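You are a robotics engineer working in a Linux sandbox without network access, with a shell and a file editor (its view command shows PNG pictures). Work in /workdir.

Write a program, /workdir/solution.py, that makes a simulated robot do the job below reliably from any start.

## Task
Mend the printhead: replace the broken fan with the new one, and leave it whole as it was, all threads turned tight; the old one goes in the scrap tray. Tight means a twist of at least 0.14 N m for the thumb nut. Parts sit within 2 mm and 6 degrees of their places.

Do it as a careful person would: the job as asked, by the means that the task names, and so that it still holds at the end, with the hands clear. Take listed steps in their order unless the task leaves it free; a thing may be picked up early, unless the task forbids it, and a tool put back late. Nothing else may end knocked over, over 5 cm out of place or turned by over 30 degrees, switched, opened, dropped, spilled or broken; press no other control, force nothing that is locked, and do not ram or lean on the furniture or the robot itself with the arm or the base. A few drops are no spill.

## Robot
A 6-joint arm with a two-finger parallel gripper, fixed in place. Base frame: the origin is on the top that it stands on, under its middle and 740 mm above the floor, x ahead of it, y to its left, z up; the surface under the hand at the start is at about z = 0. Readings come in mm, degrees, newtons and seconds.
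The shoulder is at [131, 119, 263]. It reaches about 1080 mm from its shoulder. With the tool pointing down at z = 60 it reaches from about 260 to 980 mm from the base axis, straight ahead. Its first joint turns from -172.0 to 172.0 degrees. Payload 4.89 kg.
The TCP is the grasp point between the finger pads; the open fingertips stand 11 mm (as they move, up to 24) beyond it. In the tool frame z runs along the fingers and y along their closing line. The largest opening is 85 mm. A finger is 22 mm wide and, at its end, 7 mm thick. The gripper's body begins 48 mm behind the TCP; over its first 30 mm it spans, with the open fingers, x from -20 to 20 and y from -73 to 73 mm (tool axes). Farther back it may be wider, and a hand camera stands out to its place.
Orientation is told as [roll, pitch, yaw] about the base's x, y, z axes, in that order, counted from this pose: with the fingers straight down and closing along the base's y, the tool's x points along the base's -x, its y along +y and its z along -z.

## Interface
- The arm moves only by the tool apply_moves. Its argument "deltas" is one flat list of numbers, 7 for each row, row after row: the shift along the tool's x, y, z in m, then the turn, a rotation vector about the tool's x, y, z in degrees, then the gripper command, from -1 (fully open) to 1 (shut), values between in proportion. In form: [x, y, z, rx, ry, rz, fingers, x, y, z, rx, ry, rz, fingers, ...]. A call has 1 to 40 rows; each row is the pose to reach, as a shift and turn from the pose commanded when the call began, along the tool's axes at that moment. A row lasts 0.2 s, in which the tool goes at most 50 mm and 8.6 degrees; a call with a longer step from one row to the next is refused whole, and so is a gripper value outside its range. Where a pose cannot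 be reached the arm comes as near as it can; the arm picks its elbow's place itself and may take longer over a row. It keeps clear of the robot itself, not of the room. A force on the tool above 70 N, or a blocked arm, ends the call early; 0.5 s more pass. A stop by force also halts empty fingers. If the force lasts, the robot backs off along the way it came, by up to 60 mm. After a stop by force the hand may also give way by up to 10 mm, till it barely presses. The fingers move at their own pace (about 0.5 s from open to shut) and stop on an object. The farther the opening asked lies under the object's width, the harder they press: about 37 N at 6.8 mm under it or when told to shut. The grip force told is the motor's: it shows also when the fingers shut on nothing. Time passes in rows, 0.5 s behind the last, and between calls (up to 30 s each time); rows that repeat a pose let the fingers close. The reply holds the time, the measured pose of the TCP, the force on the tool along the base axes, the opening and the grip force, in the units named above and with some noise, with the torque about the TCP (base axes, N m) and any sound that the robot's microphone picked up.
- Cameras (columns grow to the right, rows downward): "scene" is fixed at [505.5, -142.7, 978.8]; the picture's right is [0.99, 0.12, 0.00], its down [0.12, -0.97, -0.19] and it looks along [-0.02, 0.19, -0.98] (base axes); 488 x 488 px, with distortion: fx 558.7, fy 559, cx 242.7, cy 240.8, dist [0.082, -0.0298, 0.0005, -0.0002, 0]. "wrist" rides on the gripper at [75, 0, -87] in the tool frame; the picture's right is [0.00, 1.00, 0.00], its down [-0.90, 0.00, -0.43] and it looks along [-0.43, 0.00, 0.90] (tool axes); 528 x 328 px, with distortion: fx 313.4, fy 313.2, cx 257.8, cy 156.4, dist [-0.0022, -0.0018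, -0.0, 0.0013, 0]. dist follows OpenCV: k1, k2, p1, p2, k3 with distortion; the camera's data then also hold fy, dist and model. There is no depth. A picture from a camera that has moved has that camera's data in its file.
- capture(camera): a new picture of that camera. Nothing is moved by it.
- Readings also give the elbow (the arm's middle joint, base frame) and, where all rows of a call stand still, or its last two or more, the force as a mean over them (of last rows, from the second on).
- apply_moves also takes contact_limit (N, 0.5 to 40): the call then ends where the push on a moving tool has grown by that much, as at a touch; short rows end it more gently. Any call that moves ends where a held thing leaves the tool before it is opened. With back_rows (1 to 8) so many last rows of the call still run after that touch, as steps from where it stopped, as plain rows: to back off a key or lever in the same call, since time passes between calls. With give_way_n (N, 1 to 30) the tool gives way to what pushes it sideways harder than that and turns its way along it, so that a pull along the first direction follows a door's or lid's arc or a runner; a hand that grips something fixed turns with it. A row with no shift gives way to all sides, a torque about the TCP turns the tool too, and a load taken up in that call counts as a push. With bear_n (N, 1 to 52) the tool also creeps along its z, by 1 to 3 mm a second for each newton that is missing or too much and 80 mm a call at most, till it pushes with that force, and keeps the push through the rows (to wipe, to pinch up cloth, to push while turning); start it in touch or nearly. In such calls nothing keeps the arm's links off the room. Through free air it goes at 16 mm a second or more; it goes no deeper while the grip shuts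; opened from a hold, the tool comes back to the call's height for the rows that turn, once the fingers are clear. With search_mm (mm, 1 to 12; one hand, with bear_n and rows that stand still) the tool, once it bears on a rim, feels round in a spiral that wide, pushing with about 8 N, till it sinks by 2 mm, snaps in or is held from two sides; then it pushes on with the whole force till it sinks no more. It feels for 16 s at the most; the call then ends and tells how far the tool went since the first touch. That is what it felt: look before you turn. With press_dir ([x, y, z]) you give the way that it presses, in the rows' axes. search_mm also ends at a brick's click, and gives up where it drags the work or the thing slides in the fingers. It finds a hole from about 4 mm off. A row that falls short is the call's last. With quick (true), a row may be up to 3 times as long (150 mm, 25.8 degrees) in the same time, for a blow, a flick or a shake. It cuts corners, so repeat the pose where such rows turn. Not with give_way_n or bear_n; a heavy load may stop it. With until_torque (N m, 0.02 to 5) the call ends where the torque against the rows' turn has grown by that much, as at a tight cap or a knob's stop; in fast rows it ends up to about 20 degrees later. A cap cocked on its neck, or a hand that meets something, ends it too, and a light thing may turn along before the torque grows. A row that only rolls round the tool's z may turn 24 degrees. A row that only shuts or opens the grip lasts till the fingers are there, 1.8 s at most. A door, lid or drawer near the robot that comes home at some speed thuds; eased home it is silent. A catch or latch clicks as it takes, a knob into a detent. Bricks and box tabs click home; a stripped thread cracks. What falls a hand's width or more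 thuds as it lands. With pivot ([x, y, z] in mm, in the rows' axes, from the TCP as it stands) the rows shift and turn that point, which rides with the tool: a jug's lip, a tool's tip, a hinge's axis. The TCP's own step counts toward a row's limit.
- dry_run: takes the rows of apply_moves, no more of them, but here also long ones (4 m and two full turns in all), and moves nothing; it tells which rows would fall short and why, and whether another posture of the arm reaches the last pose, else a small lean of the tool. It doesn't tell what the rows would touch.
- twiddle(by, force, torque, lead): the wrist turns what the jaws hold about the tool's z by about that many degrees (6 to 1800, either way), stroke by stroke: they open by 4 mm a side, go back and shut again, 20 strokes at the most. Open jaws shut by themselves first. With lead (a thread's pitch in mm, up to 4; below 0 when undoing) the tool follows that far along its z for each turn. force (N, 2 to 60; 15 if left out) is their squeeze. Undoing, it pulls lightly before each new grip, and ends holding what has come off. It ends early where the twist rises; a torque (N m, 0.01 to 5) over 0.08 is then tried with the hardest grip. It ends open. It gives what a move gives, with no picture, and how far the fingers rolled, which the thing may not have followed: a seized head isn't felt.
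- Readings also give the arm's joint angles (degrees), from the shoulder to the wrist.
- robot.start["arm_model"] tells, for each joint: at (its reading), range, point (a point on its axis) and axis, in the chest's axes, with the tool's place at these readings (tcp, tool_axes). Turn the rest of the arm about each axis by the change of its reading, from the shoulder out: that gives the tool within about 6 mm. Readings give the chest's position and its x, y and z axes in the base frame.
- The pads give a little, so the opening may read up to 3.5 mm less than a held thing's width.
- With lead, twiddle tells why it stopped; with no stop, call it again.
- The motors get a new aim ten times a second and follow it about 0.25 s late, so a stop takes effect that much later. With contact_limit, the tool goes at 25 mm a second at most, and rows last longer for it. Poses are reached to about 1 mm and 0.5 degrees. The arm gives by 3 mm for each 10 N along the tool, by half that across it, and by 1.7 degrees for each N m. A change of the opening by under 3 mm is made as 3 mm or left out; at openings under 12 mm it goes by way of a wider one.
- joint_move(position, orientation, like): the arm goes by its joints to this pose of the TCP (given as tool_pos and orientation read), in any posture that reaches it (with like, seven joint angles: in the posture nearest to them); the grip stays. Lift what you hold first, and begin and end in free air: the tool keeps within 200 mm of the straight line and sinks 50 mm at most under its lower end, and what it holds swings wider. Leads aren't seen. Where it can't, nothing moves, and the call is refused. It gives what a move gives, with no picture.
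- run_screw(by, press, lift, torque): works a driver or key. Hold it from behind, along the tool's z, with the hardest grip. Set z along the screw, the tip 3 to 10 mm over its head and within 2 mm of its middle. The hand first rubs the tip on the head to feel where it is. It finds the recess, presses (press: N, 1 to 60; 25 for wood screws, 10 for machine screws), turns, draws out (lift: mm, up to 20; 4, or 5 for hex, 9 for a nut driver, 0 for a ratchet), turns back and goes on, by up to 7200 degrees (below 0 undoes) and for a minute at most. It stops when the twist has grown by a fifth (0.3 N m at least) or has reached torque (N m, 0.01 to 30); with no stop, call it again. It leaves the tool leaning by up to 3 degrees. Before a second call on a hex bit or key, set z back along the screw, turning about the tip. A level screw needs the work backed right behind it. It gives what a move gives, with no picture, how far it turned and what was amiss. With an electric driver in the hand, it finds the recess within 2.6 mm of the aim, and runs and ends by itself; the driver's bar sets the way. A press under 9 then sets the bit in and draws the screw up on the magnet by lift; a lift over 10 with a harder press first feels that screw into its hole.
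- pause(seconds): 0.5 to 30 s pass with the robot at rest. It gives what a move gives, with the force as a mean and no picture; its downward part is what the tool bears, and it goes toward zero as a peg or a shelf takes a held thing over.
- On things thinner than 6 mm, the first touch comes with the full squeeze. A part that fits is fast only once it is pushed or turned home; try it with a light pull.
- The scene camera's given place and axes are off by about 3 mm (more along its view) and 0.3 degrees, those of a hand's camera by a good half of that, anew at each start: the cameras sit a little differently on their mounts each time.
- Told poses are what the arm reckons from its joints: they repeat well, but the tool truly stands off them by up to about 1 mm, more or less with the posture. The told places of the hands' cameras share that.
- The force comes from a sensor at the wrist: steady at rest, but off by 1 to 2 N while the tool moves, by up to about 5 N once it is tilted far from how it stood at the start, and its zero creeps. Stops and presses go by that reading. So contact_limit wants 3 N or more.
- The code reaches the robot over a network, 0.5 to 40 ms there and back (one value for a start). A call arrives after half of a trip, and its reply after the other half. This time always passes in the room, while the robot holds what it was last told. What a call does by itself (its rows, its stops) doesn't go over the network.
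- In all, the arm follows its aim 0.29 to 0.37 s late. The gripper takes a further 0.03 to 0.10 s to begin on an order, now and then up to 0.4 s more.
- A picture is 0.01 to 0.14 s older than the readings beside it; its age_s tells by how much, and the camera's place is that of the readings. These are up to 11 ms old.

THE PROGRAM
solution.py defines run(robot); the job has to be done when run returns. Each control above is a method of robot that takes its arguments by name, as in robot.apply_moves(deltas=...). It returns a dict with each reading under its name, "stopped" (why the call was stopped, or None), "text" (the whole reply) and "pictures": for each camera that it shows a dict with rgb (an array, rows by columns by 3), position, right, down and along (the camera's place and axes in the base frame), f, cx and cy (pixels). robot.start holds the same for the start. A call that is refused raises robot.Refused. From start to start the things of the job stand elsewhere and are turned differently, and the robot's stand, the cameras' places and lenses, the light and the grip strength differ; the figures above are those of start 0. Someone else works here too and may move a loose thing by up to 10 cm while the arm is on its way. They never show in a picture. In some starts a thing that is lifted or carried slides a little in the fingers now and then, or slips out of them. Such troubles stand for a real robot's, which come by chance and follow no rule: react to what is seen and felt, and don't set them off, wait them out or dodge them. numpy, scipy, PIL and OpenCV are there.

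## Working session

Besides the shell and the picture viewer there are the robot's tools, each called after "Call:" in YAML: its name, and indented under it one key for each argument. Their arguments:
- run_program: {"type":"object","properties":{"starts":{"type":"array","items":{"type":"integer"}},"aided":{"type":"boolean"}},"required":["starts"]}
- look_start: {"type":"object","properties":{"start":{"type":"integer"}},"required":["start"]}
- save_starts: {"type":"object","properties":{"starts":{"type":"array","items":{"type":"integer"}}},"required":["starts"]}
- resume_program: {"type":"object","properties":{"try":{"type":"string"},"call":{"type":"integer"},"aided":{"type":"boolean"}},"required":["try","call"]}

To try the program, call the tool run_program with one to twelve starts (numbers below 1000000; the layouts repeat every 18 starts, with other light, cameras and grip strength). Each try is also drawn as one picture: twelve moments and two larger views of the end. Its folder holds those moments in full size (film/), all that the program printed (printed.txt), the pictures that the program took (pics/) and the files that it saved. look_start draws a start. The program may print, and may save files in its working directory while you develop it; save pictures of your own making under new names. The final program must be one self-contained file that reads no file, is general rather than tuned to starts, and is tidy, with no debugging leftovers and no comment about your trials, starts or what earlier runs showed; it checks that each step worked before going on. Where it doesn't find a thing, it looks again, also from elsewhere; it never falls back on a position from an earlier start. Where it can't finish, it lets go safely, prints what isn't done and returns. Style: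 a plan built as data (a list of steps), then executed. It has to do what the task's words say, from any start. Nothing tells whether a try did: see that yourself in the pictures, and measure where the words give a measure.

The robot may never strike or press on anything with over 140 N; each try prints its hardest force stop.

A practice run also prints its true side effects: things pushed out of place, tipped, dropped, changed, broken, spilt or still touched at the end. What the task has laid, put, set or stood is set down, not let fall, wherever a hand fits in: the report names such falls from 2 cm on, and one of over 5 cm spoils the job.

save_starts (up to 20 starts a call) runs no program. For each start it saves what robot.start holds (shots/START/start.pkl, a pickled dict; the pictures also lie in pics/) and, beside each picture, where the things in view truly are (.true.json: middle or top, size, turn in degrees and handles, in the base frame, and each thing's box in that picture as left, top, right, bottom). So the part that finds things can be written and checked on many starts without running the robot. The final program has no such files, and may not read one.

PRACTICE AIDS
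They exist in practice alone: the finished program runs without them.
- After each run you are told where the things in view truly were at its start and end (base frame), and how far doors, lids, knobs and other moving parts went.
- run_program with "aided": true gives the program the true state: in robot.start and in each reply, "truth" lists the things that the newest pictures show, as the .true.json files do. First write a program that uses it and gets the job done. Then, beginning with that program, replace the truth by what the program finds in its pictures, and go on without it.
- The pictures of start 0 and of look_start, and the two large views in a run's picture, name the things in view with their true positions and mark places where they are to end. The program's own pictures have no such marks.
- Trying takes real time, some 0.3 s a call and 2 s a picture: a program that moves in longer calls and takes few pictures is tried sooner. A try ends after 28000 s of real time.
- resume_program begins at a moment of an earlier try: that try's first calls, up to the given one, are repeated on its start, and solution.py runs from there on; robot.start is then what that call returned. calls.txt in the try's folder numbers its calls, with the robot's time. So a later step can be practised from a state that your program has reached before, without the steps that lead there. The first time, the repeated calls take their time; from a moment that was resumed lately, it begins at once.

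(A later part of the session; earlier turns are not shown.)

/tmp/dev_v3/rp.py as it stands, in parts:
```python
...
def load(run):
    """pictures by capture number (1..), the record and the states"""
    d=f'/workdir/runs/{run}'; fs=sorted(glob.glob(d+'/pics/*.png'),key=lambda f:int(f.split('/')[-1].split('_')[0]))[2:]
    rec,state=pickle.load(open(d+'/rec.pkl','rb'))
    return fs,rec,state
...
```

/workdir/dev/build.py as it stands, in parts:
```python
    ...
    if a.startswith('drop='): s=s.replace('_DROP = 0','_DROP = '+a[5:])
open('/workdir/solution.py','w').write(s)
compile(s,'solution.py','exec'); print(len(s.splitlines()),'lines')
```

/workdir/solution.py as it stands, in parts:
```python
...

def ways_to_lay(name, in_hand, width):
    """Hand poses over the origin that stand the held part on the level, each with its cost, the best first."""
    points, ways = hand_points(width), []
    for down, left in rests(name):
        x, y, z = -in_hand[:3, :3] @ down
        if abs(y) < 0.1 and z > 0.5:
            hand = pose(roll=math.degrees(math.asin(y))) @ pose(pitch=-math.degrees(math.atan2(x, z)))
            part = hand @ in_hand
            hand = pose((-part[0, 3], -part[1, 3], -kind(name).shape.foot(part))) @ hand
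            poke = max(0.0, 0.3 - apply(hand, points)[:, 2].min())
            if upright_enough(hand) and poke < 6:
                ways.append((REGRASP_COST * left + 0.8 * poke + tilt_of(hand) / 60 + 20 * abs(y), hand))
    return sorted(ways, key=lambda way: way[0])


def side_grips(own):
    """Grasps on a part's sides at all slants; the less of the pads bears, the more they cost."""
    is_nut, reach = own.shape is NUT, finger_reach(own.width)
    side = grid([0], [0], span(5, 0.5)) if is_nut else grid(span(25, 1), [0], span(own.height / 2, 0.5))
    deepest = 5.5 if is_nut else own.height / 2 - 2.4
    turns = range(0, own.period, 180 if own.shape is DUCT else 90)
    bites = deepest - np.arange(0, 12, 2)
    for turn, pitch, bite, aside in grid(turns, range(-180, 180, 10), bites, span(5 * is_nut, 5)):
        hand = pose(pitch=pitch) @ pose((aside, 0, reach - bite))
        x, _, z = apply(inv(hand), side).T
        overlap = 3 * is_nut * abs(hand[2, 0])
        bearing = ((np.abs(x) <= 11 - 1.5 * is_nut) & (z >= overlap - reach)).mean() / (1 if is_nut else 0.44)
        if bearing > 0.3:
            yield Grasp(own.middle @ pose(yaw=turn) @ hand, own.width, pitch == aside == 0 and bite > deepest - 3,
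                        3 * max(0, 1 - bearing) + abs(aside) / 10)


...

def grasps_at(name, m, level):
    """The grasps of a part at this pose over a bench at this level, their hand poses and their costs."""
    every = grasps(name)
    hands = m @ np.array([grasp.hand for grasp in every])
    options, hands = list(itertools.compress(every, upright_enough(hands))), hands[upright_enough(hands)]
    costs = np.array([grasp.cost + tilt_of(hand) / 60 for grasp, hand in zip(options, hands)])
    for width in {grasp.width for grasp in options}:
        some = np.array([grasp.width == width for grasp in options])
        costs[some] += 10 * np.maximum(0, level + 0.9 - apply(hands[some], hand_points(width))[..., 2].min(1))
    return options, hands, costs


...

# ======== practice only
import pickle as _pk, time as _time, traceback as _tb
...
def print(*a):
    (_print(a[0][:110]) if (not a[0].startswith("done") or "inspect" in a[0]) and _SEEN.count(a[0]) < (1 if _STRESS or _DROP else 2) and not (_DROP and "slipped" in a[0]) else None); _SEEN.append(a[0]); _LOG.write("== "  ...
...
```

```bash
cd /workdir/dev; cat shapes.py | sed -n 1,139p; cat bench.py | sed -n 1,110p
```

```text
from geo import *
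#--
# ---------------------------------------------------------------- shapes
# A part's frame lies in its middle, z towards the face that is on top in the printhead.
# The head's frame lies on the bench under the stack, with x towards the duct's spout.

HOLES = [(20, 20), (-20, -20), (20, -20), (-20, 20)]
STUDS = HOLES[:2]
NUTS = {"nut 1": STUDS[0], "nut 2": STUDS[1]}
STUD_TOP = 91.0
ROUND, SHARP, BORE, RIM, HUB, BAR = range(6)

# For each edge point: its direction, the normals of the two faces that meet there, the way out and its sort.
Edges = namedtuple("Edges", "points along left right out sort")


def pick(edges, keep):
    return Edges(*(column[keep] for column in edges))


def joined(many):
    return Edges(*map(np.concatenate, zip(*many)))


def carried(m, edges):
    return Edges(apply(m, edges.points), *(column @ m[:3, :3].T for column in edges[1:5]), edges.sort)


def hull_edges(hull, pitch):
    rows = []
    for face, (corners, neighbours) in enumerate(zip(hull.simplices, hull.neighbors)):
        for k, other in enumerate(neighbours):
            left, right = hull.equations[[face, other], :3]
            if other > face and left @ right < 0.9999:
                a, b = hull.points[np.delete(corners, k)]
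                count = max(1, round(np.linalg.norm(b - a) / pitch))
                rows += [(a + (b - a) * (n + 0.5) / count, unit(b - a), left, right, unit(left + right),
                          SHARP if left @ right < 0.75 else ROUND) for n in range(count)]
    return Edges(*map(np.array, zip(*rows)))


def circle(radius, z, sort, middle=(0, 0), count=12):
    """A round mark on a face."""
    out, face = ring(1, count=count), np.tile((0, 0, np.sign(z)), (count, 1))
    return Edges(ring(radius, z, count, middle), np.cross(face, out), face, face, out, np.full(count, sort))


def drum(radius, top, bottom):
    return np.vstack([ring(radius, top, 36), ring(radius, bottom, 36)])


def slab(half_x, half_y, half_z, rounding):
    corner = ring(rounding, count=12)[:4, :2] + (half_x - rounding, half_y - rounding)
    return np.array([(sx * x, sy * y, sz * half_z) for x, y in corner for sx, sy, sz in grid(*[(1, -1)] * 3)])


class Shape:
    """Convex lumps, given by their corners, with marks on their faces."""

    def __init__(self, lumps, marks=(), pitch=2.2):
        self.lumps, self.marks = lumps, marks
        self.corners = np.vstack(lumps)
        hulls = [ConvexHull(lump) for lump in lumps]
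        self.planes = [hull.equations for hull in hulls]
        edges = joined([*(hull_edges(hull, pitch) for hull in hulls), *marks])
        touching = sum((edges.points @ planes[:, :3].T + planes[:, 3]).max(1) < 0.1 for planes in self.planes)
        self.edges = pick(edges, touching < 2)

    def foot(self, m):
        return apply(m, self.corners)[..., 2].min(-1)

    def seen_from(self, eye):
        """The edges that an eye at this place of the shape's frame sees, and which of them bound the shape."""
        sight = unit(eye - self.edges.points)
        seen, bounding = facing(self.edges, sight)
        for planes in self.planes:
            height = self.edges.points @ planes[:, :3].T + planes[:, 3]
            rate = sight @ planes[:, :3].T + 1e-9
            enter = np.where(rate < 0, -height / rate, 0).max(1)
            leave = np.where(rate > 0, -height / rate, np.inf).min(1)
            seen &= (height.max(1) < 0.1) | (leave < enter)
        return pick(self.edges, seen), bounding[seen]


def facing(edges, sight):
    left, right = (sight * edges.left).sum(-1), (sight * edges.right).sum(-1)
    bounding = ((left > 0) != (right > 0)) & (edges.sort <= SHARP)
    least = np.where(edges.sort == SHARP, 0.0, 0.35)
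    return np.where(edges.sort == ROUND, bounding, np.maximum(left, right) > least), bounding


def plate_marks(half_z, opening):
    return [mark for z in (half_z, -half_z) for mark in
            [circle(2.5, z, BORE, hole) for hole in HOLES] + [circle(opening, z, RIM, count=48)]]


def guard_bars():
    x, y, side, face = grid(span(7.5, 2.5), (-10.87, -3.63, 3.63, 10.87), (1, -1), (1, -1)).T
    ahead, aside, up = (np.outer(factor, axis) for factor, axis in zip((1 + 0 * x, side, face), np.eye(3)))
    return Edges(np.column_stack([x, y + 1.05 * side, 3 * face]), ahead, up, up, aside, np.full(len(x), BAR))


SPOUT = np.array([(x, side * y, z) for x, y, z in ((26.95, 16, 7), (34, 16, 7), (46, 14, -7), (26.95, 14, -7))
                  for side in (1, -1)])
NUT = Shape([drum(10.9, 7.5, -2.5), drum(5, -2.5, -7.5)], [circle(2.4, z, BORE) for z in (7.5, -7.5)], pitch=1.6)
GUARD = Shape([slab(25, 25, 4.5, 3)], plate_marks(4.5, 16.5) + [guard_bars()])
DUCT = Shape([slab(27, 27, 7, 3), SPOUT], plate_marks(7, 16.5))
FAN = Shape([slab(25, 25, 7.5, 3.5)], plate_marks(7.5, 23) + [circle(8.7, 7.5, HUB, count=28)])
TRAY = Shape([grid((55, -55), (60, -60), (15, -15))], pitch=5)

# colour: its body's; label: that of the sticker on its top; area: the patch it makes in a picture (mm2);
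# width: across the grip; period: the turn after which it is the same; seat: its middle's height in the head;
# middle: the middle of its bulk.
Kind = namedtuple("Kind", "shape colour label area width height period seat middle", defaults=[pose()])
KINDS = {
    "nut": Kind(NUT, "brass", None, (150, 1300), 22, 15, 15, 91.5, pose((0, 0, 2.5))),
    "guard": Kind(GUARD, "white", None, (350, 5000), 50, 9, 180, 79.5),
    "duct": Kind(DUCT, "teal", None, (600, 7000), 54, 14, 360, 68.0),
    "old fan": Kind(FAN, "tan", "red", (600, 5500), 50, 15, 90, 53.5),
    "new fan": Kind(FAN, "black", "green", (600, 6500), 50, 15, 90, 53.5),
    "tray": Kind(TRAY, "red", None, (4000, 26000), 110, 30, 180, 0.0),
}
FLIP = pose(roll=180)


def kind(name):
    return KINDS["nut" if name.startswith("nut") else name]


def righted(name, m):
    """The guard is the same on both faces, so it is never upside down."""
    return m @ FLIP if name == "guard" and tilt_of(m) > 90 else m


def head_top():
    """The guard and both nuts as one shape, in the head's frame."""
    parts = [(GUARD, pose((0, 0, kind("guard").seat)))] + [(NUT, pose((*stud, kind("nut").seat))) for stud in STUDS]
    return Shape([apply(m, lump) for shape, m in parts for lump in shape.lumps],
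                 [carried(m, mark) for shape, m in parts for mark in shape.marks])
from arm import *
#--
# ---------------------------------------------------------------- the bench

# Boxes (x from, x to, y from, y to, top) that hold the head without its loose parts, and the tray.
HEAD_BOXES = [(-60, 60, -48, 48, 8), (-35, 35, -32, 32, 16), (-64, 0, -6, 6, 37), (0, 48, -11, 11, 42),
              (-26, 26, -26, 26, 46)] + [(x - 3, x + 3, y - 3, y + 3, STUD_TOP) for x, y in STUDS]
TRAY_BOXES = [(-55, -49, -60, 60, 15), (49, 55, -60, 60, 15), (-55, 55, -60, -54, 15), (-55, 55, 54, 60, 15),
              (-55, 55, -60, 60, -11)]
TRAY_FLOOR = 4.0
MAP_CELL, MAP_HALF = 2.0, 520.0
MAP_STEPS = span(MAP_HALF, MAP_CELL)
TALLEST = 280.0


def box_corners(box):
    return grid(box[:2], box[2:4], [box[4]])


class Chart:
    """Values on a grid over the bench round the head."""

    def __init__(self, middle, values):
        self.middle, self.values, self.grown = middle, values, {0: values}

    def index(self, points):
        return np.round((np.asarray(points)[..., :2] - self.middle + MAP_HALF) / MAP_CELL).astype(np.int32)

    def at(self, points, margin=0):
        """The greatest value within the margin of each place."""
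        if margin not in self.grown:
            self.grown[margin] = cv2.dilate(self.values, disc(margin / MAP_CELL))
        index = np.clip(self.index(points), 0, len(self.values) - 1)
        return self.grown[margin][index[..., 0], index[..., 1]]

    def paint(self, points, value):
        cv2.fillConvexPoly(self.values, cv2.convexHull(self.index(points)[:, ::-1].copy()), float(value))

    def distances(self, free):
        """A chart of how far each place is from one that is not free."""
        return Chart(self.middle, MAP_CELL * cv2.distanceTransform(free.astype(np.uint8), cv2.DIST_L2, 5))


def crowding(terrain, hands, opening):
    """How much the hand at each of these poses would be in the way of things; 0 if well clear."""
    points, level, total = apply(hands, hand_points(opening)), terrain.values.min(), 0
    for margin, over, weight in ((0, 0, 4.0), (4, 2, 0.5), (12, 8, 0.12)):
        tops = terrain.at(points, margin)
        depths = np.where(tops > level + 1, tops + over - points[..., 2], 0).clip(0)
        total += weight * (np.minimum(depths.max(-1), 6) + depths.mean(-1))
    return total


class Bench:
    """What is known of the bench and the things on it, and the looking that tells it."""

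    def __init__(self, robot, arm):
        self.robot, self.arm = robot, arm
        self.mount = np.eye(4)
        self.head = self.seen_bare = self.explained = self.bare = self.tall = self.wide = None
        self.fixtures = 0
        self.bumps = []
        self.where, self.clearness, self.lost = {}, {}, set()

    @property
    def level(self):
        return self.head[2, 3] if self.head is not None else 0.0

    def look(self, camera="wrist", hidden=()):
        picture = self.robot.capture(camera=camera)["pictures"][camera]
        if camera != "wrist":
            return Look(picture)
        fingers = [apply(self.arm.hand, lump) for lump in finger_lumps(self.arm.opening)]
        return Look(picture, self.mount, [*fingers, *hidden])

    def seat(self, name, stud=(0, 0)):
        return self.head @ pose((*stud, kind(name).seat))

    def remember(self, name, m):
        self.where[name] = righted(name, m)
        self.lost.discard(name)
        return self.where[name]

    def lose(self, name, m=None):
        self.where[name] = self.where.get(name, self.head) if m is None else m
        self.lost.add(name)

    def known(self, without=None):
        return {name: m for name, m in self.where.items() if name != without and name not in self.lost}

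    # -- charts

    def extend_map(self, looks):
        """Notes where the bench shows bare. All else is taken to be the taller the wider and farther off it is."""
        if self.seen_bare is None:
            self.seen_bare, self.explained = (Chart(self.head[:2, 3].copy(), np.zeros((len(MAP_STEPS),) * 2, np.uint8))
                                              for _ in range(2))
        middle, seen_bare = self.seen_bare.middle, self.seen_bare.values
        places = grid(middle[0] + MAP_STEPS, middle[1] + MAP_STEPS, [self.level]).reshape(*seen_bare.shape, 3)
        for look in looks:
            uv = look.project(places)
            plain = opened(look.masks["bench"] & ~look.masks["paper"], 3)
            steep = np.linalg.norm(places - look.eye, axis=2) < 1.7 * look.eye[2]
            seen_bare |= look.shows(uv) & (sample(plain, uv) > 0) & steep
        self.explained.paint(ring(100, middle=middle), 1)
        for name, m in self.known().items():
            self.explained.paint(np.vstack([ring(26) + corner for corner in apply(m, kind(name).shape.corners)]), 1)
        patches = cv2.connectedComponents(seen_bare | self.explained.values)[1]
        other = opened(patches != patches[len(patches) // 2, len(patches) // 2], 6) | self.fixtures
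        self.wide = opened(other, 20)
```

```bash
cd /workdir/dev; cat > /tmp/g1.py <<'EOF'
import sys; sys.path.insert(0,'/workdir/dev')
import numpy as np
np.set_printoptions(precision=2, suppress=True, linewidth=200)
import re
src=open('/workdir/solution.py').read().split('# ======== practice only')[0]
for ov in (0,1.5,3):
    g={}; exec(src.replace("overlap = 3 * is_nut","overlap = %s * is_nut"%ov),g)
    for title,m in (("upside down",g['pose']((500,0,7.5),0,0,180)),("side",g['pose']((500,0,11),0,90,0)),("tilt43",g['pose']((500,0,9),0,43,0))):
        o,h,c=g['grasps_at']('nut 1',m,0)
        print(ov,title,len(o))
        seen=set()
        for k in np.argsort(c):
            key=(round(c[k],2))
            if key in seen: continue
            seen.add(key)
            w=g['ways_to_lay']('nut 1',g['inv'](o[k].hand),22)
            print('   ',round(c[k],2),round(o[k].cost,2),o[k].opening,'lean',np.round(g['lean'](h[k])),'tip z',round(g['apply'](h[k],g['hand_points'](22))[:,2].min(),1),'hand',h[k][:3,3],'then',round(w[0][0],1) if w else None)
            if len(seen)>4: break
EOF
python3 /tmp/g1.py
```

```text
0 upside down 5760
    18.78 18.12 36.0 lean [-40.   0.] tip z 1.5 hand [511.7   -3.13  27.21] then 8.9
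    19.46 16.88 36.0 lean [50. -0.] tip z 0.7 hand [500.   -15.78  24.77] then 7.7
    19.78 19.12 28.0 lean [-40.   0.] tip z 1.5 hand [510.49  -6.06  27.21] then 8.9
    20.46 17.88 28.0 lean [50. -0.] tip z 0.7 hand [500.   -15.78  24.77] then 7.7
    21.43 21.43 36.0 lean [ 0. -0.] tip z 1.5 hand [500.    0.   25.8] then 14.0
0 side 3108
    9.28 8.61 36.0 lean [-40.   0.] tip z 1.2 hand [515.87   0.    26.93] then 1.6
    9.36 8.69 36.0 lean [-40.   0.] tip z 2.8 hand [517.16   0.    28.47] then 0.8
    9.5 8.67 36.0 lean [50.  0.] tip z 1.6 hand [519.97   0.    25.66] then 0.7
    10.21 9.38 36.0 lean [50.  0.] tip z 2.9 hand [521.5    0.    26.94] then 0.7
    10.28 9.61 28.0 lean [-40.   0.] tip z 1.2 hand [515.87   0.    26.93] then 1.6
0 tilt43 5526
    2.48 0.43 36.0 lean [43.  0.] tip z 0.8 hand [515.89   0.    26.04] then 0.0
    3.48 1.43 28.0 lean [43.  0.] tip z 0.8 hand [515.89   0.    26.04] then 0.0
    7.72 7.33 36.0 lean [23.  0.] tip z 1.5 hand [509.05   0.    28.13] then 0.3
    7.9 7.85 36.0 lean [3. 0.] tip z 6.8 hand [502.79   0.    31.6 ] then 0.7
    8.0 7.79 36.0 lean [-13.   0.] tip z 4.9 hand [506.38   0.    31.1 ] then 0.5
1.5 upside down 5616
    19.07 18.4 36.0 lean [-40.  -0.] tip z 1.5 hand [493.94  10.49  27.21] then 8.9
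    20.07 19.4 28.0 lean [-40.  -0.] tip z 1.5 hand [493.94 -10.49  27.21] then 8.9
    21.43 21.43 36.0 lean [0. 0.] tip z 1.5 hand [500.    0.   25.8] then 14.0
    21.93 21.93 36.0 lean [ 0. -0.] tip z 1.5 hand [503.54  -3.54  25.8 ] then 14.0
    22.0 22.0 36.0 lean [0. 0.] tip z 3.5 hand [500.    0.   27.8] then 14.0
1.5 side 2604
    9.71 9.04 36.0 lean [-40.   0.] tip z 1.2 hand [515.87   0.    26.93] then 1.6
    9.79 9.12 36.0 lean [-40.   0.] tip z 2.8 hand [517.16   0.    28.47] then 0.8
    10.5 9.67 36.0 lean [50.  0.] tip z 2.9 hand [521.5    0.    26.94] then 0.7
    10.71 10.04 28.0 lean [-40.   0.] tip z 1.2 hand [515.87   0.    26.93] then 1.6
    10.79 9.95 28.0 lean [50.  0.] tip z 1.6 hand [519.97   0.    25.66] then 0.7
1.5 tilt43 5166
    2.48 0.43 36.0 lean [43.  0.] tip z 0.8 hand [515.89   0.    26.04] then 0.0
    3.48 1.43 28.0 lean [43.  0.] tip z 0.8 hand [515.89   0.    26.04] then 0.0
    7.72 7.33 36.0 lean [-23.   0.] tip z 1.5 hand [509.05   0.    28.13] then 0.3
    8.17 7.95 36.0 lean [13.  0.] tip z 3.0 hand [505.93   0.    29.15] then 1.0
    8.22 8.17 36.0 lean [3. 0.] tip z 4.5 hand [507.68   0.    29.34] then 0.7
3 upside down 5040
    21.43 21.43 36.0 lean [ 0. -0.] tip z 1.5 hand [500.    0.   25.8] then 14.0
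    21.93 21.93 36.0 lean [0. 0.] tip z 1.5 hand [505.    0.   25.8] then 14.0
    22.0 22.0 36.0 lean [0. 0.] tip z 3.5 hand [500.    0.   27.8] then 14.0
    22.43 22.43 28.0 lean [0. 0.] tip z 1.5 hand [500.    0.   25.8] then 14.0
    22.5 22.5 36.0 lean [ 0. -0.] tip z 3.5 hand [495.67  -2.5   27.8 ] then 14.0
3 side 1932
    10.21 9.38 36.0 lean [50.  0.] tip z 1.6 hand [519.97   0.    25.66] then 0.7
    10.28 9.61 36.0 lean [-40.   0.] tip z 1.2 hand [515.87   0.    26.93] then 1.6
    10.36 9.69 36.0 lean [-40.   0.] tip z 2.8 hand [517.16   0.    28.47] then 0.8
    11.21 10.38 28.0 lean [50.  0.] tip z 1.6 hand [519.97   0.    25.66] then 0.7
    11.28 10.61 28.0 lean [-40.   0.] tip z 1.2 hand [515.87   0.    26.93] then 1.6
3 tilt43 4488
    2.48 0.43 36.0 lean [43.  0.] tip z 0.8 hand [515.89   0.    26.04] then 0.0
    3.48 1.43 28.0 lean [43.  0.] tip z 0.8 hand [515.89   0.    26.04] then 0.0
    7.86 7.48 36.0 lean [-23.   0.] tip z 1.5 hand [509.05   0.    28.13] then 0.3
    8.22 7.67 36.0 lean [-33.   0.] tip z 2.9 hand [507.75   0.    29.32] then 0.2
    8.29 7.74 36.0 lean [-33.   0.] tip z 1.9 hand [513.03   0.    28.27] then 0.2
```

```bash
cd /workdir; sed -n 110,250p dev/bench.py; tac runs/034_start68/trace.txt | awk '{print} /TOSSED/{exit}' | tac | cut -c1-220 | sed -n 1,70p
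```

```text
        self.wide = opened(other, 20)
        height = np.maximum(3 * self.explained.distances(other).values,
                            2.5 * self.wide * (np.linalg.norm(places[..., :2] - middle, axis=2) - 200))
        tops = np.where(other, self.level + np.minimum(height, TALLEST), -TALLEST)
        self.tall = Chart(middle, tops.astype(np.float32))
        self.bare = self.explained.distances(closed(seen_bare & ~other, 2))

    def ground(self, without=None):
        """A chart of the heights of the bench and of the known things on it."""
        lumps = [apply(self.head, box_corners(box)) for box in HEAD_BOXES]
        for name, m in self.known(without).items():
            own_lumps = map(box_corners, TRAY_BOXES) if name == "tray" else kind(name).shape.lumps
            lumps += [apply(m, lump) for lump in own_lumps]
        chart = Chart(self.tall.middle, np.full_like(self.tall.values, self.level))
        for lump in sorted(lumps, key=lambda lump: lump[:, 2].max()):
            chart.paint(lump, lump[:, 2].max())
        return chart

    def terrain(self, without=None):
        """A chart of the heights of all that stands on the bench, known or not."""
        bumps = Chart(self.tall.middle, np.full_like(self.tall.values, self.level))
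        for bump in self.bumps:
            bumps.paint(ring(60, middle=bump), bump[2])
        return Chart(bumps.middle, np.maximum.reduce([self.ground(without).values, self.tall.values, bumps.values]))

    # -- finding things

    def cover(self, name, z):
        """The lumps of the other known parts that lie wholly above this height."""
        lumps = [apply(m, lump) for other, m in self.known(name).items() for lump in kind(other).shape.lumps]
        return [lump for lump in lumps if lump[:, 2].min() > z]

    def twins(self, name):
        return [m for other, m in self.known(name).items() if kind(other) is kind(name)]

    def sightings(self, looks, name):
        """Rough places of a thing in pictures from several sides, the likeliest first."""
        own, ground, ranked = kind(name), self.ground(name), []
        bodies = [look.body(own) for look in looks]
        heights = self.level + np.arange(own.height / 2, 105, 8)
        fixtures = ground.distances(np.zeros_like(self.wide) | self.fixtures)
        patch = np.vstack([ring(own.width / 4, count=8), np.zeros(3)])
        for look, body in zip(looks, bodies):
            found = look.blobs(body, heights[0], *own.area)
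            found += look.blobs(look.masks[own.label], heights[0], 60, 700) if own.label else []
            for point in found:
                points = np.array([look.on_level(look.project(point), z) for z in heights])
                points = points[points[:, 2] < ground.at(points, 24) + own.height / 2 + 4]
                votes, shown = 0.0, 1.0
                for other, mask in zip(looks, bodies):
                    uv = other.project(points[:, None] + patch)
                    votes, shown = votes + (sample(mask, uv) * other.shows(uv)).mean(1), shown + other.shows(uv).mean(1)
                point = points[np.argmax(votes / shown)]
                label = look.share(own.label, point + ring(4, own.height / 2)) if own.label else 0
                doubt = (np.linalg.norm(point[:2] - self.where[name][:2, 3]) / 150 + max(0, self.tall.at(point)) / 120
                         - 4 * np.max(votes / shown) - 2 * min(1, 2 * label))
                if (look.share("paper", point[None]) < 0.5 and fixtures.at(point) < 40
                        and apart(pose(point), self.head) < MAP_HALF - 60
                        and all(np.linalg.norm(point - twin[:3, 3]) > 14 for twin in self.twins(name))):
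                    ranked.append((doubt, point))
        return [point for _, point in sorted(ranked, key=lambda entry: entry[0])]

    def hidden_share(self, name, m, eyes):
        """How much of a thing at this pose the known things hide from an eye, or from each of many."""
        points = apply(m, 0.8 * kind(name).shape.corners[::5])
        ahead = unit(eyes[..., None, :] - points)
        rays = points[:, None] + ahead[..., None, :] * np.arange(16, 100, 6)[:, None]
        return (self.ground(name).at(rays) > rays[..., 2] + 2).any(-1).mean(-1)

    def levelled(self, looks, name, m, merit):
        """A fit made exact by the knowledge that the thing lies on the bench, if it does."""
        own = kind(name)
        gap = own.shape.foot(m) - self.level
        if abs(gap) > 3.5:
            return m, merit
        if tilt_of(m) < (12 if own.shape is NUT else 3):
            flat = pose((*m[:2, 3], self.level + own.height / 2), yaw_of(m))
            fit = refine(looks, own, flat, (2, 2, 0.2, 0.1, 0.1, 2))
        else:
            fit = refine(looks, own, lifted(m, -gap), (3, 3, 0.2, 1, 1, 1))
        return fit if fit[1] > merit - 0.06 else (m, merit)

    def identify(self, looks, name, near):
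        """Fits a thing, however it lies, to looks from several sides; True if it is there."""
        own = kind(name)
        if name == "tray":
            seeds = nudge(grid(near[0] + span(24, 4), near[1] + span(24, 4), [self.level + 15], [0], [0], span(90, 6)))
            m, merit = best_fit(looks, own, seeds, (4, 4, 0.2, 0.1, 0.1, 5), blur=3)
        else:
            looks = [look.behind(self.cover(name, near[2] + own.width / 2 + 8)) for look in looks]
            m, merit = self.levelled(looks, name, *fit_any_way(looks, own, near, self.ground(name)))
        note("identify", name, (m, merit))
        if merit < 0.48 or any(np.linalg.norm(m[:3, 3] - twin[:3, 3]) < 12 for twin in self.twins(name)):
            return False
        last = self.where[name]
        false_alarm = np.linalg.norm(m[:3, 3] - last[:3, 3]) < 4
        self.clearness[name] = 0.7 * self.clearness.get(name, merit) if false_alarm else merit
        alike = [righted(name, m) @ pose(yaw=turn) for turn in range(0, 360, own.period)]
        self.remember(name, max(alike, key=lambda option: option[:3, 0] @ last[:3, 0]))
        return True

    def confirm(self, name, hidden=()):
        """The pose of a thing by a new picture; a setback if it does not show where it should."""
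        own, last = kind(name), self.where[name]
        looks = [self.look(hidden=[*hidden, *self.cover(name, apply(last, own.shape.corners)[:, 2].max() + 5)])]
        seeds = nudged(last, grid(span(6, 2), span(6, 2), span(2, 2), [0], [0], span(6, 3)))
        flat = name == "tray" or (own.shape is NUT and tilt_of(last) < 2)
        spread = (2, 2, 0.3, 0.2, 0.2, 2) if flat else (2, 2, 2, 2.5, 2.5, 2.5)
        fits = [refine(looks, own, last, spread),
                best_fit(looks, own, seeds[seeds[:, 2, 3] == last[2, 3]] if flat else seeds, spread, tries=2)]
        m, merit = max((self.levelled(looks, name, *fit) for fit in fits), key=lambda fit: fit[1])
        note("confirm", name, (m, merit))
        if merit > 0.68 * self.clearness.get(name, 0.9):
            return self.remember(name, m)
        if self.hidden_share(name, last, looks[0].eye) > 0.5:
            return last
        self.lose(name)
        raise Setback(f"the {name} is not where it was")

    def nut_height(self, look, stud):
        """How far over its seat a nut stands on this stud, or None."""
        seat = self.seat("nut", stud)
        seeds = np.array([lifted(seat, dz) for dz in np.arange(-1.0, 8)])
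        m, merit = best_fit([look], kind("nut"), seeds, (0.15, 0.15, 2, 0.3, 0.3, 0.1), tries=1)
        note("nut on stud", stud, (m, merit))
        height = m[2, 3] - seat[2, 3]
        return height if merit > 0.5 and apart(m, seat) < 1.5 and height > -2.5 else None

    def fit_held(self, name, expected, give):
        """The pose of the held part, or None; `give` is how far it may be off in x, y and z."""
        own, looks = kind(name), [self.look()]
        spread = (*give, 0.5, 0.5, 0.5) if own.shape is NUT else (2, 2, 2, 2, 2, 1)
        fits = [refine(looks, own, lifted(expected, dz), spread) for dz in (0, -3.5)[:1 + (give[2] > 1)]]
        m, merit = max(fits[0], *((m, merit - 0.04) for m, merit in fits), key=lambda fit: fit[1])
        if own.shape is not NUT or merit < 0.45:
            seeds = nudged(expected, grid(span(12, 1.5), [0], span(9, 3), [0], span(24, 4), [0]), self.arm.hand)
            other, other_merit = best_fit(looks, own, seeds, (2, 1, 2, 0.7, 3, 1), self.arm.hand, tries=2)
            if other_merit > merit + (0.25 if own.shape is NUT else 0.04):
                m, merit = other, other_merit
        note("held", name, (m, merit), as_vector(inv(self.arm.hand) @ m))
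        return m if merit > 0.46 else None
TOSSED nut 2
305 apply [2] t608.6 [486.3, 105.8, 126.0] [0.0, 0.2, -48.0] F[-0.5, -0.6, 0.0] Tz-0.03 w85.2 f0.1 j7 44.1  
308 apply [15] t612.3 [486.8, 103.5, 230.3] [0.0, 0.0, -124.2] F[-0.1, 0.1, -0.3] Tz-0.04 w85.2 f0.1 j7 120.1  
309 capture wrist pic 50
312 apply [21] t617.2 [486.5, 103.6, 229.4] [-0.1, -0.2, -4.1] F[-0.1, -0.7, -0.1] Tz-0.03 w85.2 f0.0 j7 0.1  
313 capture wrist pic 51
316 apply [21] t622.2 [486.6, 103.0, 229.1] [0.0, 0.2, 115.7] F[-0.7, -0.2, -0.2] Tz-0.03 w85.2 f0.0 j7 -119.8  
317 capture wrist pic 52
320 apply [17] t626.4 [671.6, 389.2, 302.8] [-0.2, -0.3, 142.1] F[-0.7, -0.4, -0.4] Tz-0.01 w85.2 f0.0 j7 -120.4  
321 capture wrist pic 53
324 apply [21] t631.3 [671.7, 389.3, 302.8] [0.0, 0.2, 21.5] F[-0.6, -0.6, 0.2] Tz-0.02 w85.2 f0.1 j7 0.3  
325 capture wrist pic 54
328 apply [20] t636.1 [672.1, 388.7, 302.8] [0.0, -0.1, -98.0] F[-0.3, -0.3, 0.2] Tz-0.03 w85.2 f0.2 j7 119.8  
329 capture wrist pic 55
   # identify nut 2 [619.45 346.31  15.9 ] yaw -125.6 tilt 39.9 merit 0.13 TRUE [([560.0, 79.0, 8.0], 26.0, 0), ([787.0, 321.0, 11.0], 33.0, 90)]
332 apply [17] t641.7 [485.9, 103.4, 339.6] [0.1, 0.1, -139.3] F[-0.4, -0.4, 0.2] Tz-0.02 w85.2 f0.0 j7 135.1  
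333 capture wrist pic 56
336 apply [17] t645.9 [486.8, 103.4, 339.4] [0.2, 0.0, -49.0] F[-0.2, -0.3, 0.0] Tz-0.02 w85.2 f0.0 j7 44.7  
337 capture wrist pic 57
340 apply [17] t650.0 [486.6, 103.4, 339.7] [-0.1, 0.3, 40.8] F[-0.3, -0.6, 0.0] Tz-0.02 w85.2 f0.0 j7 -44.8  
341 capture wrist pic 58
344 apply [17] t654.2 [486.9, 104.2, 340.8] [-0.1, -0.1, 131.1] F[-0.8, -0.5, 0.1] Tz-0.03 w85.2 f0.0 j7 -135.2  
345 capture wrist pic 59
348 apply [18] t658.6 [784.0, 317.6, 301.4] [0.0, -0.2, 133.8] F[-0.5, -0.8, 0.2] Tz-0.02 w85.2 f0.1 j7 -120.0  
349 capture wrist pic 60
352 apply [20] t663.4 [784.1, 319.2, 303.0] [-0.1, -0.2, 14.2] F[-0.2, -0.6, 0.1] Tz-0.03 w85.2 f0.0 j7 -0.2  
353 capture wrist pic 61
356 apply [21] t668.4 [783.3, 318.6, 302.5] [-0.3, -0.3, -106.1] F[-0.5, -0.4, -0.2] Tz-0.03 w85.2 f0.1 j7 120.2  
357 capture wrist pic 62
   # identify nut 2 [786.19 319.7   10.8 ] yaw 121.1 tilt 91.9 merit 0.65 TRUE [([560.0, 79.0, 8.0], 26.0, 0), ([787.0, 321.0, 11.0], 33.0, 90)]
   # grasp nut 2 [ -4.78 -17.86 -11.75 118.88  91.22 -43.27] 22 18.05 79.82 TRUE [([560.0, 79.0, 8.0], 26.0, 0), ([787.0, 321.0, 11.0], 33.0, 90)]
359 apply [2] t671.6 [783.3, 318.6, 302.4] [-0.3, -0.3, -106.1] F[-0.6, -0.4, 0.1] Tz-0.04 w27.9 f0.0 j7 120.2  
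361 apply [19] t676.1 [796.2, 281.7, 298.0] [22.9, 45.5, -40.9] F[-1.2, 0.1, 1.5] Tz-0.1 w27.9 f0.1 j7 39.0  
362 apply [40, 6] t684.7 [796.5, 281.9, 101.2] [22.9, 45.5, -40.9] F[-2.0, 0.2, 1.6] Tz-0.17 w27.9 f0.0 j7 39.0  
363 apply [12, 6] t687.7 [796.6, 282.0, 52.2] [22.6, 45.9, -41.1] F[-1.3, -0.2, 1.4] Tz-0.13 w27.9 f0.0 j7 39.0  
364 capture wrist pic 63
   # confirm nut 2 [786.47 320.5    7.98] yaw 31.5 tilt 90.6 merit 0.68 TRUE [([560.0, 79.0, 8.0], 26.0, 0), ([787.0, 321.0, 11.0], 33.0, 90)]
365 apply [10, 7] t690.1 [791.4, 297.6, 35.4] [23.1, 46.2, -40.3] F[-1.2, -1.0, 0.6] Tz-0.12 w27.9 f0.0 j7 39.5  stopped in row 8: the force on the tool changed by as much as was asked; th
366 apply [3] t691.3 [797.3, 281.4, 52.7] [22.9, 46.5, -40.9] F[-1.9, -0.1, 0.9] Tz-0.22 w28.3 f0.0 j7 38.5  
== stress 1 nut 2: the fingers did not get hold of the nut 2
367 apply [2] t692.7 [797.2, 282.2, 52.7] [22.9, 46.5, -40.9] F[-1.6, -0.1, 1.0] Tz-0.16 w85.2 f0.1 j7 38.6  
370 apply [28] t699.0 [785.7, 321.1, 302.1] [0.1, 0.0, -105.8] F[-0.1, -0.5, 0.0] Tz-0.03 w85.2 f0.0 j7 119.9  
371 capture wrist pic 64
374 apply [20] t703.7 [786.3, 320.8, 303.2] [0.0, -0.2, 14.0] F[-0.8, -0.6, 0.0] Tz-0.03 w85.2 f0.1 j7 0.1  
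375 capture wrist pic 65
378 apply [21] t708.7 [786.5, 320.3, 302.8] [0.1, 0.2, 134.1] F[-0.4, -0.5, -0.2] Tz-0.03 w85.2 f0.0 j7 -119.9  
379 capture wrist pic 66
382 apply [6] t710.7 [785.8, 321.4, 302.6] [0.4, -0.2, 134.1] F[-0.5, -1.0, 0.0] Tz-0.03 w85.2 f0.0 j7 -119.9  
383 capture wrist pic 67
386 apply [21] t715.6 [786.6, 321.4, 302.9] [0.0, -0.1, 14.5] F[-0.6, -0.3, 0.2] Tz-0.01 w85.2 f0.1 j7 -0.4  
387 capture wrist pic 68
390 apply [21] t720.6 [786.2, 321.7, 303.1] [0.1, 0.1, -105.9] F[-0.5, -0.6, 0.0] Tz-0.03 w85.2 f0.1 j7 120.1  
391 capture wrist pic 69
   # identify nut 2 [786.53 319.84  10.79] yaw 123.0 tilt 91.8 merit 0.62 TRUE [([560.0, 79.0, 8.0], 26.0, 0), ([787.0, 321.0, 11.0], 33.0, 90)]
   # grasp nut 2 [-15.1  -15.1    3.81  39.04 -94.24  32.76] 22 16.38 82.33 TRUE [([560.0, 79.0, 8.0], 26.0, 0), ([787.0, 321.0, 11.0], 33.0, 90)]
393 apply [2] t723.8 [786.2, 321.7, 303.1] [0.1, 0.1, -105.9] F[-0.5, -0.4, 0.0] Tz-0.03 w27.9 f0.0 j7 120.1  
395 apply [26] t729.7 [763.2, 305.4, 289.5] [-30.8, -3.6, 55.3] F[-0.1, -0.4, -0.1] Tz-0.03 w27.9 f0.1 j7 -38.2  
396 apply [20] t734.3 [754.1, 298.1, 86.0] [-45.4, -5.4, 130.2] F[0.9, -0.2, 0.6] Tz0.07 w27.9 f0.0 j7 -114.2  
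397 apply [9, 6] t736.7 [753.5, 296.3, 51.3] [-45.3, -5.5, 129.7] F[0.5, -0.1, 1.1] Tz0.04 w27.9 f0.0 j7 -113.8  
398 capture wrist pic 70
   # confirm nut 2 [786.26 319.44  10.63] yaw 32.1 tilt 89.7 merit 0.73 TRUE [([560.0, 79.0, 8.0], 26.0, 0), ([787.0, 321.0, 11.0], 33.0, 90)]
399 apply [10, 7] t739.5 [768.3, 311.2, 32.0] [-45.1, -6.6, 129.3] F[1.2, 0.3, 2.0] Tz0.03 w27.9 f0.0 j7 -111.8  stopped in row 10: the force on the tool changed by as much as was asked; t
400 apply [3] t740.7 [753.2, 296.1, 49.8] [-45.2, -6.0, 129.8] F[0.7, 0.0, -0.1] Tz0.01 w27.9 f0.0 j7 -113.7  
== stress 1 nut 2: the fingers did not get hold of the nut 2
401 apply [2] t742.1 [753.1, 296.2, 49.9] [-45.2, -5.9, 129.8] F[1.0, 0.2, 0.3] Tz0.04 w85.2 f0.1 j7 -113.8  
404 apply [20] t746.7 [785.2, 318.5, 303.5] [-0.3, -0.1, 134.0] F[-0.5, -1.0, 0.1] Tz-0.02 w85.2 f0.1 j7 -120.1  
405 capture wrist pic 71
408 apply [21] t751.7 [786.7, 319.8, 302.5] [-0.3, 0.2, 13.9] F[-0.5, -0.4, -0.2] Tz-0.01 w85.2 f0.1 j7 0.2  
409 capture wrist pic 72
412 apply [21] t756.6 [786.3, 319.4, 302.9] [-0.1, 0.3, -105.9] F[-0.6, -0.5, -0.4] Tz-0.03 w85.2 f0.0 j7 119.9  
```

View /workdir/runs/034_start68/film.png

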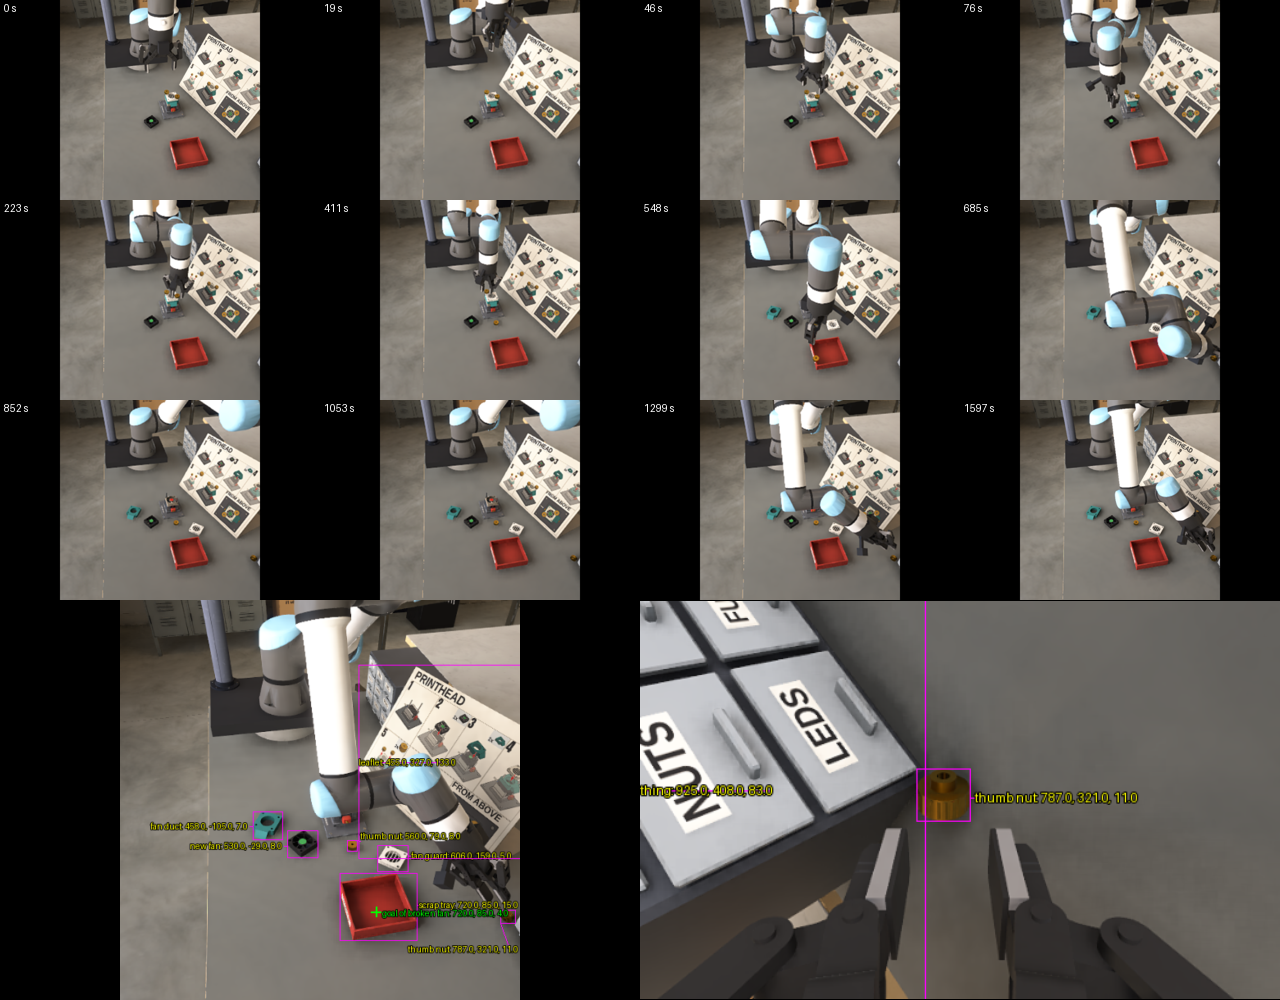

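```bash
cd /workdir; tac runs/034_start84/trace.txt | awk '{print} /TOSSED/{exit}' | tac | cut -c1-260 | grep -n "" | sed -n '/spot \[ 55.27/,+50p'; python3 - <<'EOF'
import pickle,numpy as np
rec,st=pickle.load(open('/workdir/runs/034_start84/rec.pkl','rb'))
print(st['undo the first nut']['head'][:3,3])
for r in rec[-25:]:
    print(r[0], r[2].get('text','')[:300])
EOF
```

```text
51:   # spot [ 55.27 667.01  44.77] 2.22
52:635 apply [21] t1069.5 [55.6, 667.3, 83.8] [0.4, 49.7, 106.9] F[0.1, -1.2, -1.8] Tz0.06 w54.0 f39.3 j7 -14.7  
53:636 apply [8, 6] t1071.8 [55.6, 667.4, 55.0] [-0.2, 50.3, 106.4] F[-0.4, -0.5, -1.8] Tz0.09 w54.0 f40.0 j7 -14.2  
54:637 capture wrist pic 119
55:   # held duct [ 60.68 648.96  35.78] yaw 106.6 tilt 89.7 merit 0.86 [   2.57    0.43  -26.99    0.04 -140.02   -0.1 ] TRUE [([60.0, 650.0, 45.0], 155.0, 90)]
56:638 apply [13, 4] t1074.2 [55.7, 667.4, 46.2] [-0.2, 50.3, 106.5] F[-0.1, -0.9, -1.0] Tz0.06 w54.0 f39.7 j7 -14.2  stopped in row 8: the force on the tool changed by as much as was asked; th
57:639 apply [2] t1075.4 [55.7, 667.4, 46.1] [-0.2, 50.3, 106.5] F[0.0, -0.7, -1.9] Tz0.04 w67.9 f0.0 j7 -14.2  
58:640 apply [7] t1077.4 [47.3, 696.0, 71.9] [-0.2, 50.3, 106.5] F[0.0, -1.2, -2.1] Tz0.05 w67.9 f0.0 j7 -13.7  
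59:641 capture wrist pic 120
60:   # confirm duct [ 60.76 649.03  27.23] yaw 106.5 tilt 89.8 merit 0.93 TRUE [([60.0, 649.0, 37.0], 107.0, 90)]
61:642 dry would fall short: row 6, 7 (row 6: joint 3 at its end (1 is at the shoulder); short by 8.0 mm and 0.0 degrees; another posture of the arm re
62:643 dry would fall short: row 6, 7 (row 6: joint 3 at its end (1 is at the shoulder); short by 8.0 mm and 0.0 degrees; another posture of the arm re
63:644 dry would fall short: row 6, 7 (row 6: joint 3 at its end (1 is at the shoulder); short by 8.0 mm and 0.0 degrees; another posture of the arm re
64:645 dry would fall short: row 6, 7 (row 6: joint 3 at its end (1 is at the shoulder); short by 8.0 mm and 0.0 degrees; another posture of the arm re
65:646 dry would fall short: row 6, 7 (row 6: joint 3 at its end (1 is at the shoulder); short by 8.0 mm and 0.0 degrees; another posture of the arm re
66:647 dry would fall short: row 6, 7 (row 6: joint 3 at its end (1 is at the shoulder); short by 8.0 mm and 0.0 degrees; another posture of the arm re
67:648 dry would fall short: row 6, 7 (row 6: joint 3 at its end (1 is at the shoulder); short by 8.0 mm and 0.0 degrees; another posture of the arm re
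68:649 dry would fall short: row 6, 7 (row 6: joint 3 at its end (1 is at the shoulder); short by 8.0 mm and 0.0 degrees; another posture of the arm re
69:650 dry would fall short: row 6, 7 (row 6: joint 3 at its end (1 is at the shoulder); short by 8.0 mm and 0.0 degrees; another posture of the arm re
70:651 dry would fall short: row 6, 7 (row 6: joint 3 at its end (1 is at the shoulder); short by 8.0 mm and 0.0 degrees; another posture of the arm re
71:652 dry would fall short: row 6, 7 (row 6: joint 3 at its end (1 is at the shoulder); short by 8.0 mm and 0.0 degrees; another posture of the arm re
72:653 dry would fall short: row 6, 7 (row 6: joint 3 at its end (1 is at the shoulder); short by 8.0 mm and 0.0 degrees; another posture of the arm re
73:654 dry would fall short: row 6, 7 (row 6: joint 3 at its end (1 is at the shoulder); short by 8.0 mm and 0.0 degrees; another posture of the arm re
74:655 dry would fall short: row 6, 7, 8 (row 6: joint 3 at its end (1 is at the shoulder); short by 8.0 mm and 0.0 degrees; another posture of the arm
75:656 dry would fall short: row 6, 7 (row 6: joint 3 at its end (1 is at the shoulder); short by 8.0 mm and 0.0 degrees; another posture of the arm re
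76:657 dry would fall short: row 6, 7 (row 6: joint 3 at its end (1 is at the shoulder); short by 8.0 mm and 0.0 degrees; another posture of the arm re
77:658 dry would fall short: row 6, 7 (row 6: joint 3 at its end (1 is at the shoulder); short by 8.0 mm and 0.0 degrees; another posture of the arm re
78:659 dry would fall short: row 6, 7, 8 (row 6: joint 3 at its end (1 is at the shoulder); short by 8.0 mm and 0.0 degrees; another posture of the arm
79:660 dry would fall short: row 6, 7 (row 6: joint 3 at its end (1 is at the shoulder); short by 8.0 mm and 0.0 degrees; another posture of the arm re
80:661 dry would fall short: row 6, 7 (row 6: joint 3 at its end (1 is at the shoulder); short by 8.0 mm and 0.0 degrees; another posture of the arm re
81:662 dry would fall short: row 4 (row 4: joint 3 at its end (1 is at the shoulder); short by 8.0 mm and 0.0 degrees; another posture of the arm reach
82:663 dry would fall short: row 4 (row 4: joint 3 at its end (1 is at the shoulder); short by 8.0 mm and 0.0 degrees; another posture of the arm reach
83:664 dry would fall short: row 4 (row 4: joint 3 at its end (1 is at the shoulder); short by 8.0 mm and 0.0 degrees; another posture of the arm reach
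84:665 dry would fall short: row 4 (row 4: joint 3 at its end (1 is at the shoulder); short by 8.0 mm and 0.0 degrees; another posture of the arm reach
85:666 dry would fall short: row 6, 7 (row 6: joint 3 at its end (1 is at the shoulder); short by 8.0 mm and 0.0 degrees; another posture of the arm re
86:667 dry would fall short: row 6, 7 (row 6: joint 3 at its end (1 is at the shoulder); short by 8.0 mm and 0.0 degrees; another posture of the arm re
87:668 dry would fall short: row 6, 7 (row 6: joint 3 at its end (1 is at the shoulder); short by 8.0 mm and 0.0 degrees; another posture of the arm re
88:669 dry would fall short: row 6, 7 (row 6: joint 3 at its end (1 is at the shoulder); short by 8.0 mm and 0.0 degrees; another posture of the arm re
89:670 dry would fall short: row 6, 7 (row 6: joint 3 at its end (1 is at the shoulder); short by 8.0 mm and 0.0 degrees; another posture of the arm re
90:671 dry would fall short: row 6, 7 (row 6: joint 3 at its end (1 is at the shoulder); short by 8.0 mm and 0.0 degrees; another posture of the arm re
91:672 dry would fall short: row 6, 7 (row 6: joint 3 at its end (1 is at the shoulder); short by 8.0 mm and 0.0 degrees; another posture of the arm re
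92:673 dry would fall short: row 6, 7 (row 6: joint 3 at its end (1 is at the shoulder); short by 8.0 mm and 0.0 degrees; another posture of the arm re
93:674 dry would fall short: row 6, 7 (row 6: joint 3 at its end (1 is at the shoulder); short by 8.0 mm and 0.0 degrees; another posture of the arm re
94:675 dry would fall short: row 6, 7 (row 6: joint 3 at its end (1 is at the shoulder); short by 8.0 mm and 0.0 degrees; another posture of the arm re
95:676 dry would fall short: row 6, 7 (row 6: joint 3 at its end (1 is at the shoulder); short by 8.0 mm and 0.0 degrees; another posture of the arm re
96:677 dry would fall short: row 6, 7 (row 6: joint 3 at its end (1 is at the shoulder); short by 8.0 mm and 0.0 degrees; another posture of the arm re
97:678 dry would fall short: row 6, 7 (row 6: joint 3 at its end (1 is at the shoulder); short by 8.0 mm and 0.0 degrees; another posture of the arm re
98:679 dry would fall short: row 6, 7 (row 6: joint 3 at its end (1 is at the shoulder); short by 8.0 mm and 0.0 degrees; another posture of the arm re
99:680 dry would fall short: row 6, 7 (row 6: joint 3 at its end (1 is at the shoulder); short by 8.0 mm and 0.0 degrees; another posture of the arm re
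100:681 dry would fall short: row 6, 7 (row 6: joint 3 at its end (1 is at the shoulder); short by 8.0 mm and 0.0 degrees; another posture of the arm re
101:682 dry would fall short: row 6, 7 (row 6: joint 3 at its end (1 is at the shoulder); short by 8.0 mm and 0.0 degrees; another posture of the arm re
[1.80931164e+02 7.88635401e+02 2.98516296e-01]
dry_run would fall short: row 6, 7 (row 6: joint 3 at its end (1 is at the shoulder); short by 8.0 mm and 0.0 degrees; another posture of the arm reaches the last pose)
dry_run would fall short: row 6, 7 (row 6: joint 3 at its end (1 is at the shoulder); short by 8.0 mm and 0.0 degrees; another posture of the arm reaches the last pose)
dry_run would fall short: row 6, 7 (row 6: joint 3 at its end (1 is at the shoulder); short by 8.0 mm and 0.0 degrees; another posture of the arm reaches the last pose)
dry_run would fall short: row 6, 7 (row 6: joint 3 at its end (1 is at the shoulder); short by 8.0 mm and 0.0 degrees; another posture of the arm reaches the last pose)
dry_run would fall short: row 6, 7 (row 6: joint 3 at its end (1 is at the shoulder); short by 8.0 mm and 0.0 degrees; another posture of the arm reaches the last pose)
dry_run would fall short: row 6, 7 (row 6: joint 3 at its end (1 is at the shoulder); short by 8.0 mm and 0.0 degrees; another posture of the arm reaches the last pose)
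dry_run would fall short: row 6, 7 (row 6: joint 3 at its end (1 is at the shoulder); short by 8.0 mm and 0.0 degrees; another posture of the arm reaches the last pose)
dry_run would fall short: row 6, 7 (row 6: joint 3 at its end (1 is at the shoulder); short by 8.0 mm and 0.0 degrees; another posture of the arm reaches the last pose)
dry_run would fall short: row 6, 7 (row 6: joint 3 at its end (1 is at the shoulder); short by 8.0 mm and 0.0 degrees; another posture of the arm reaches the last pose)
dry_run would fall short: row 4 (row 4: joint 3 at its end (1 is at the shoulder); short by 8.0 mm and 0.0 degrees; another posture of the arm reaches the last pose)
dry_run would fall short: row 4 (row 4: joint 3 at its end (1 is at the shoulder); short by 8.0 mm and 0.0 degrees; another posture of the arm reaches the last pose)
dry_run would fall short: row 4 (row 4: joint 3 at its end (1 is at the shoulder); short by 8.0 mm and 0.0 degrees; another posture of the arm reaches the last pose)
dry_run would fall short: row 4 (row 4: joint 3 at its end (1 is at the shoulder); short by 8.0 mm and 0.0 degrees; another posture of the arm reaches the last pose)
dry_run would fall short: row 4 (row 4: joint 3 at its end (1 is at the shoulder); short by 8.0 mm and 0.0 degrees; another posture of the arm reaches the last pose)
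dry_run would fall short: row 4 (row 4: joint 3 at its end (1 is at the shoulder); short by 8.0 mm and 0.0 degrees; another posture of the arm reaches the last pose)
dry_run would fall short: row 4 (row 4: joint 3 at its end (1 is at the shoulder); short by 8.0 mm and 0.0 degrees; another posture of the arm reaches the last pose)
dry_run would fall short: row 4 (row 4: joint 3 at its end (1 is at the shoulder); short by 8.0 mm and 0.0 degrees; another posture of the arm reaches the last pose)
dry_run would fall short: row 4 (row 4: joint 3 at its end (1 is at the shoulder); short by 8.0 mm and 0.0 degrees; another posture of the arm reaches the last pose)
dry_run would fall short: row 4 (row 4: joint 3 at its end (1 is at the shoulder); short by 8.0 mm and 0.0 degrees; another posture of the arm reaches the last pose)
dry_run would fall short: row 4 (row 4: joint 3 at its end (1 is at the shoulder); short by 8.0 mm and 0.0 degrees; another posture of the arm reaches the last pose)
dry_run would fall short: row 4 (row 4: joint 3 at its end (1 is at the shoulder); short by 8.0 mm and 0.0 degrees; another posture of the arm reaches the last pose)
dry_run would fall short: row 4 (row 4: joint 3 at its end (1 is at the shoulder); short by 8.0 mm and 0.0 degrees; another posture of the arm reaches the last pose)
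dry_run would fall short: row 4 (row 4: joint 3 at its end (1 is at the shoulder); short by 8.0 mm and 0.0 degrees; another posture of the arm reaches the last pose)
dry_run would fall short: row 4 (row 4: joint 3 at its end (1 is at the shoulder); short by 8.0 mm and 0.0 degrees; another posture of the arm reaches the last pose)
dry_run would fall short: row 4 (row 4: joint 3 at its end (1 is at the shoulder); short by 8.0 mm and 0.0 degrees; another posture of the arm reaches the last pose)
```

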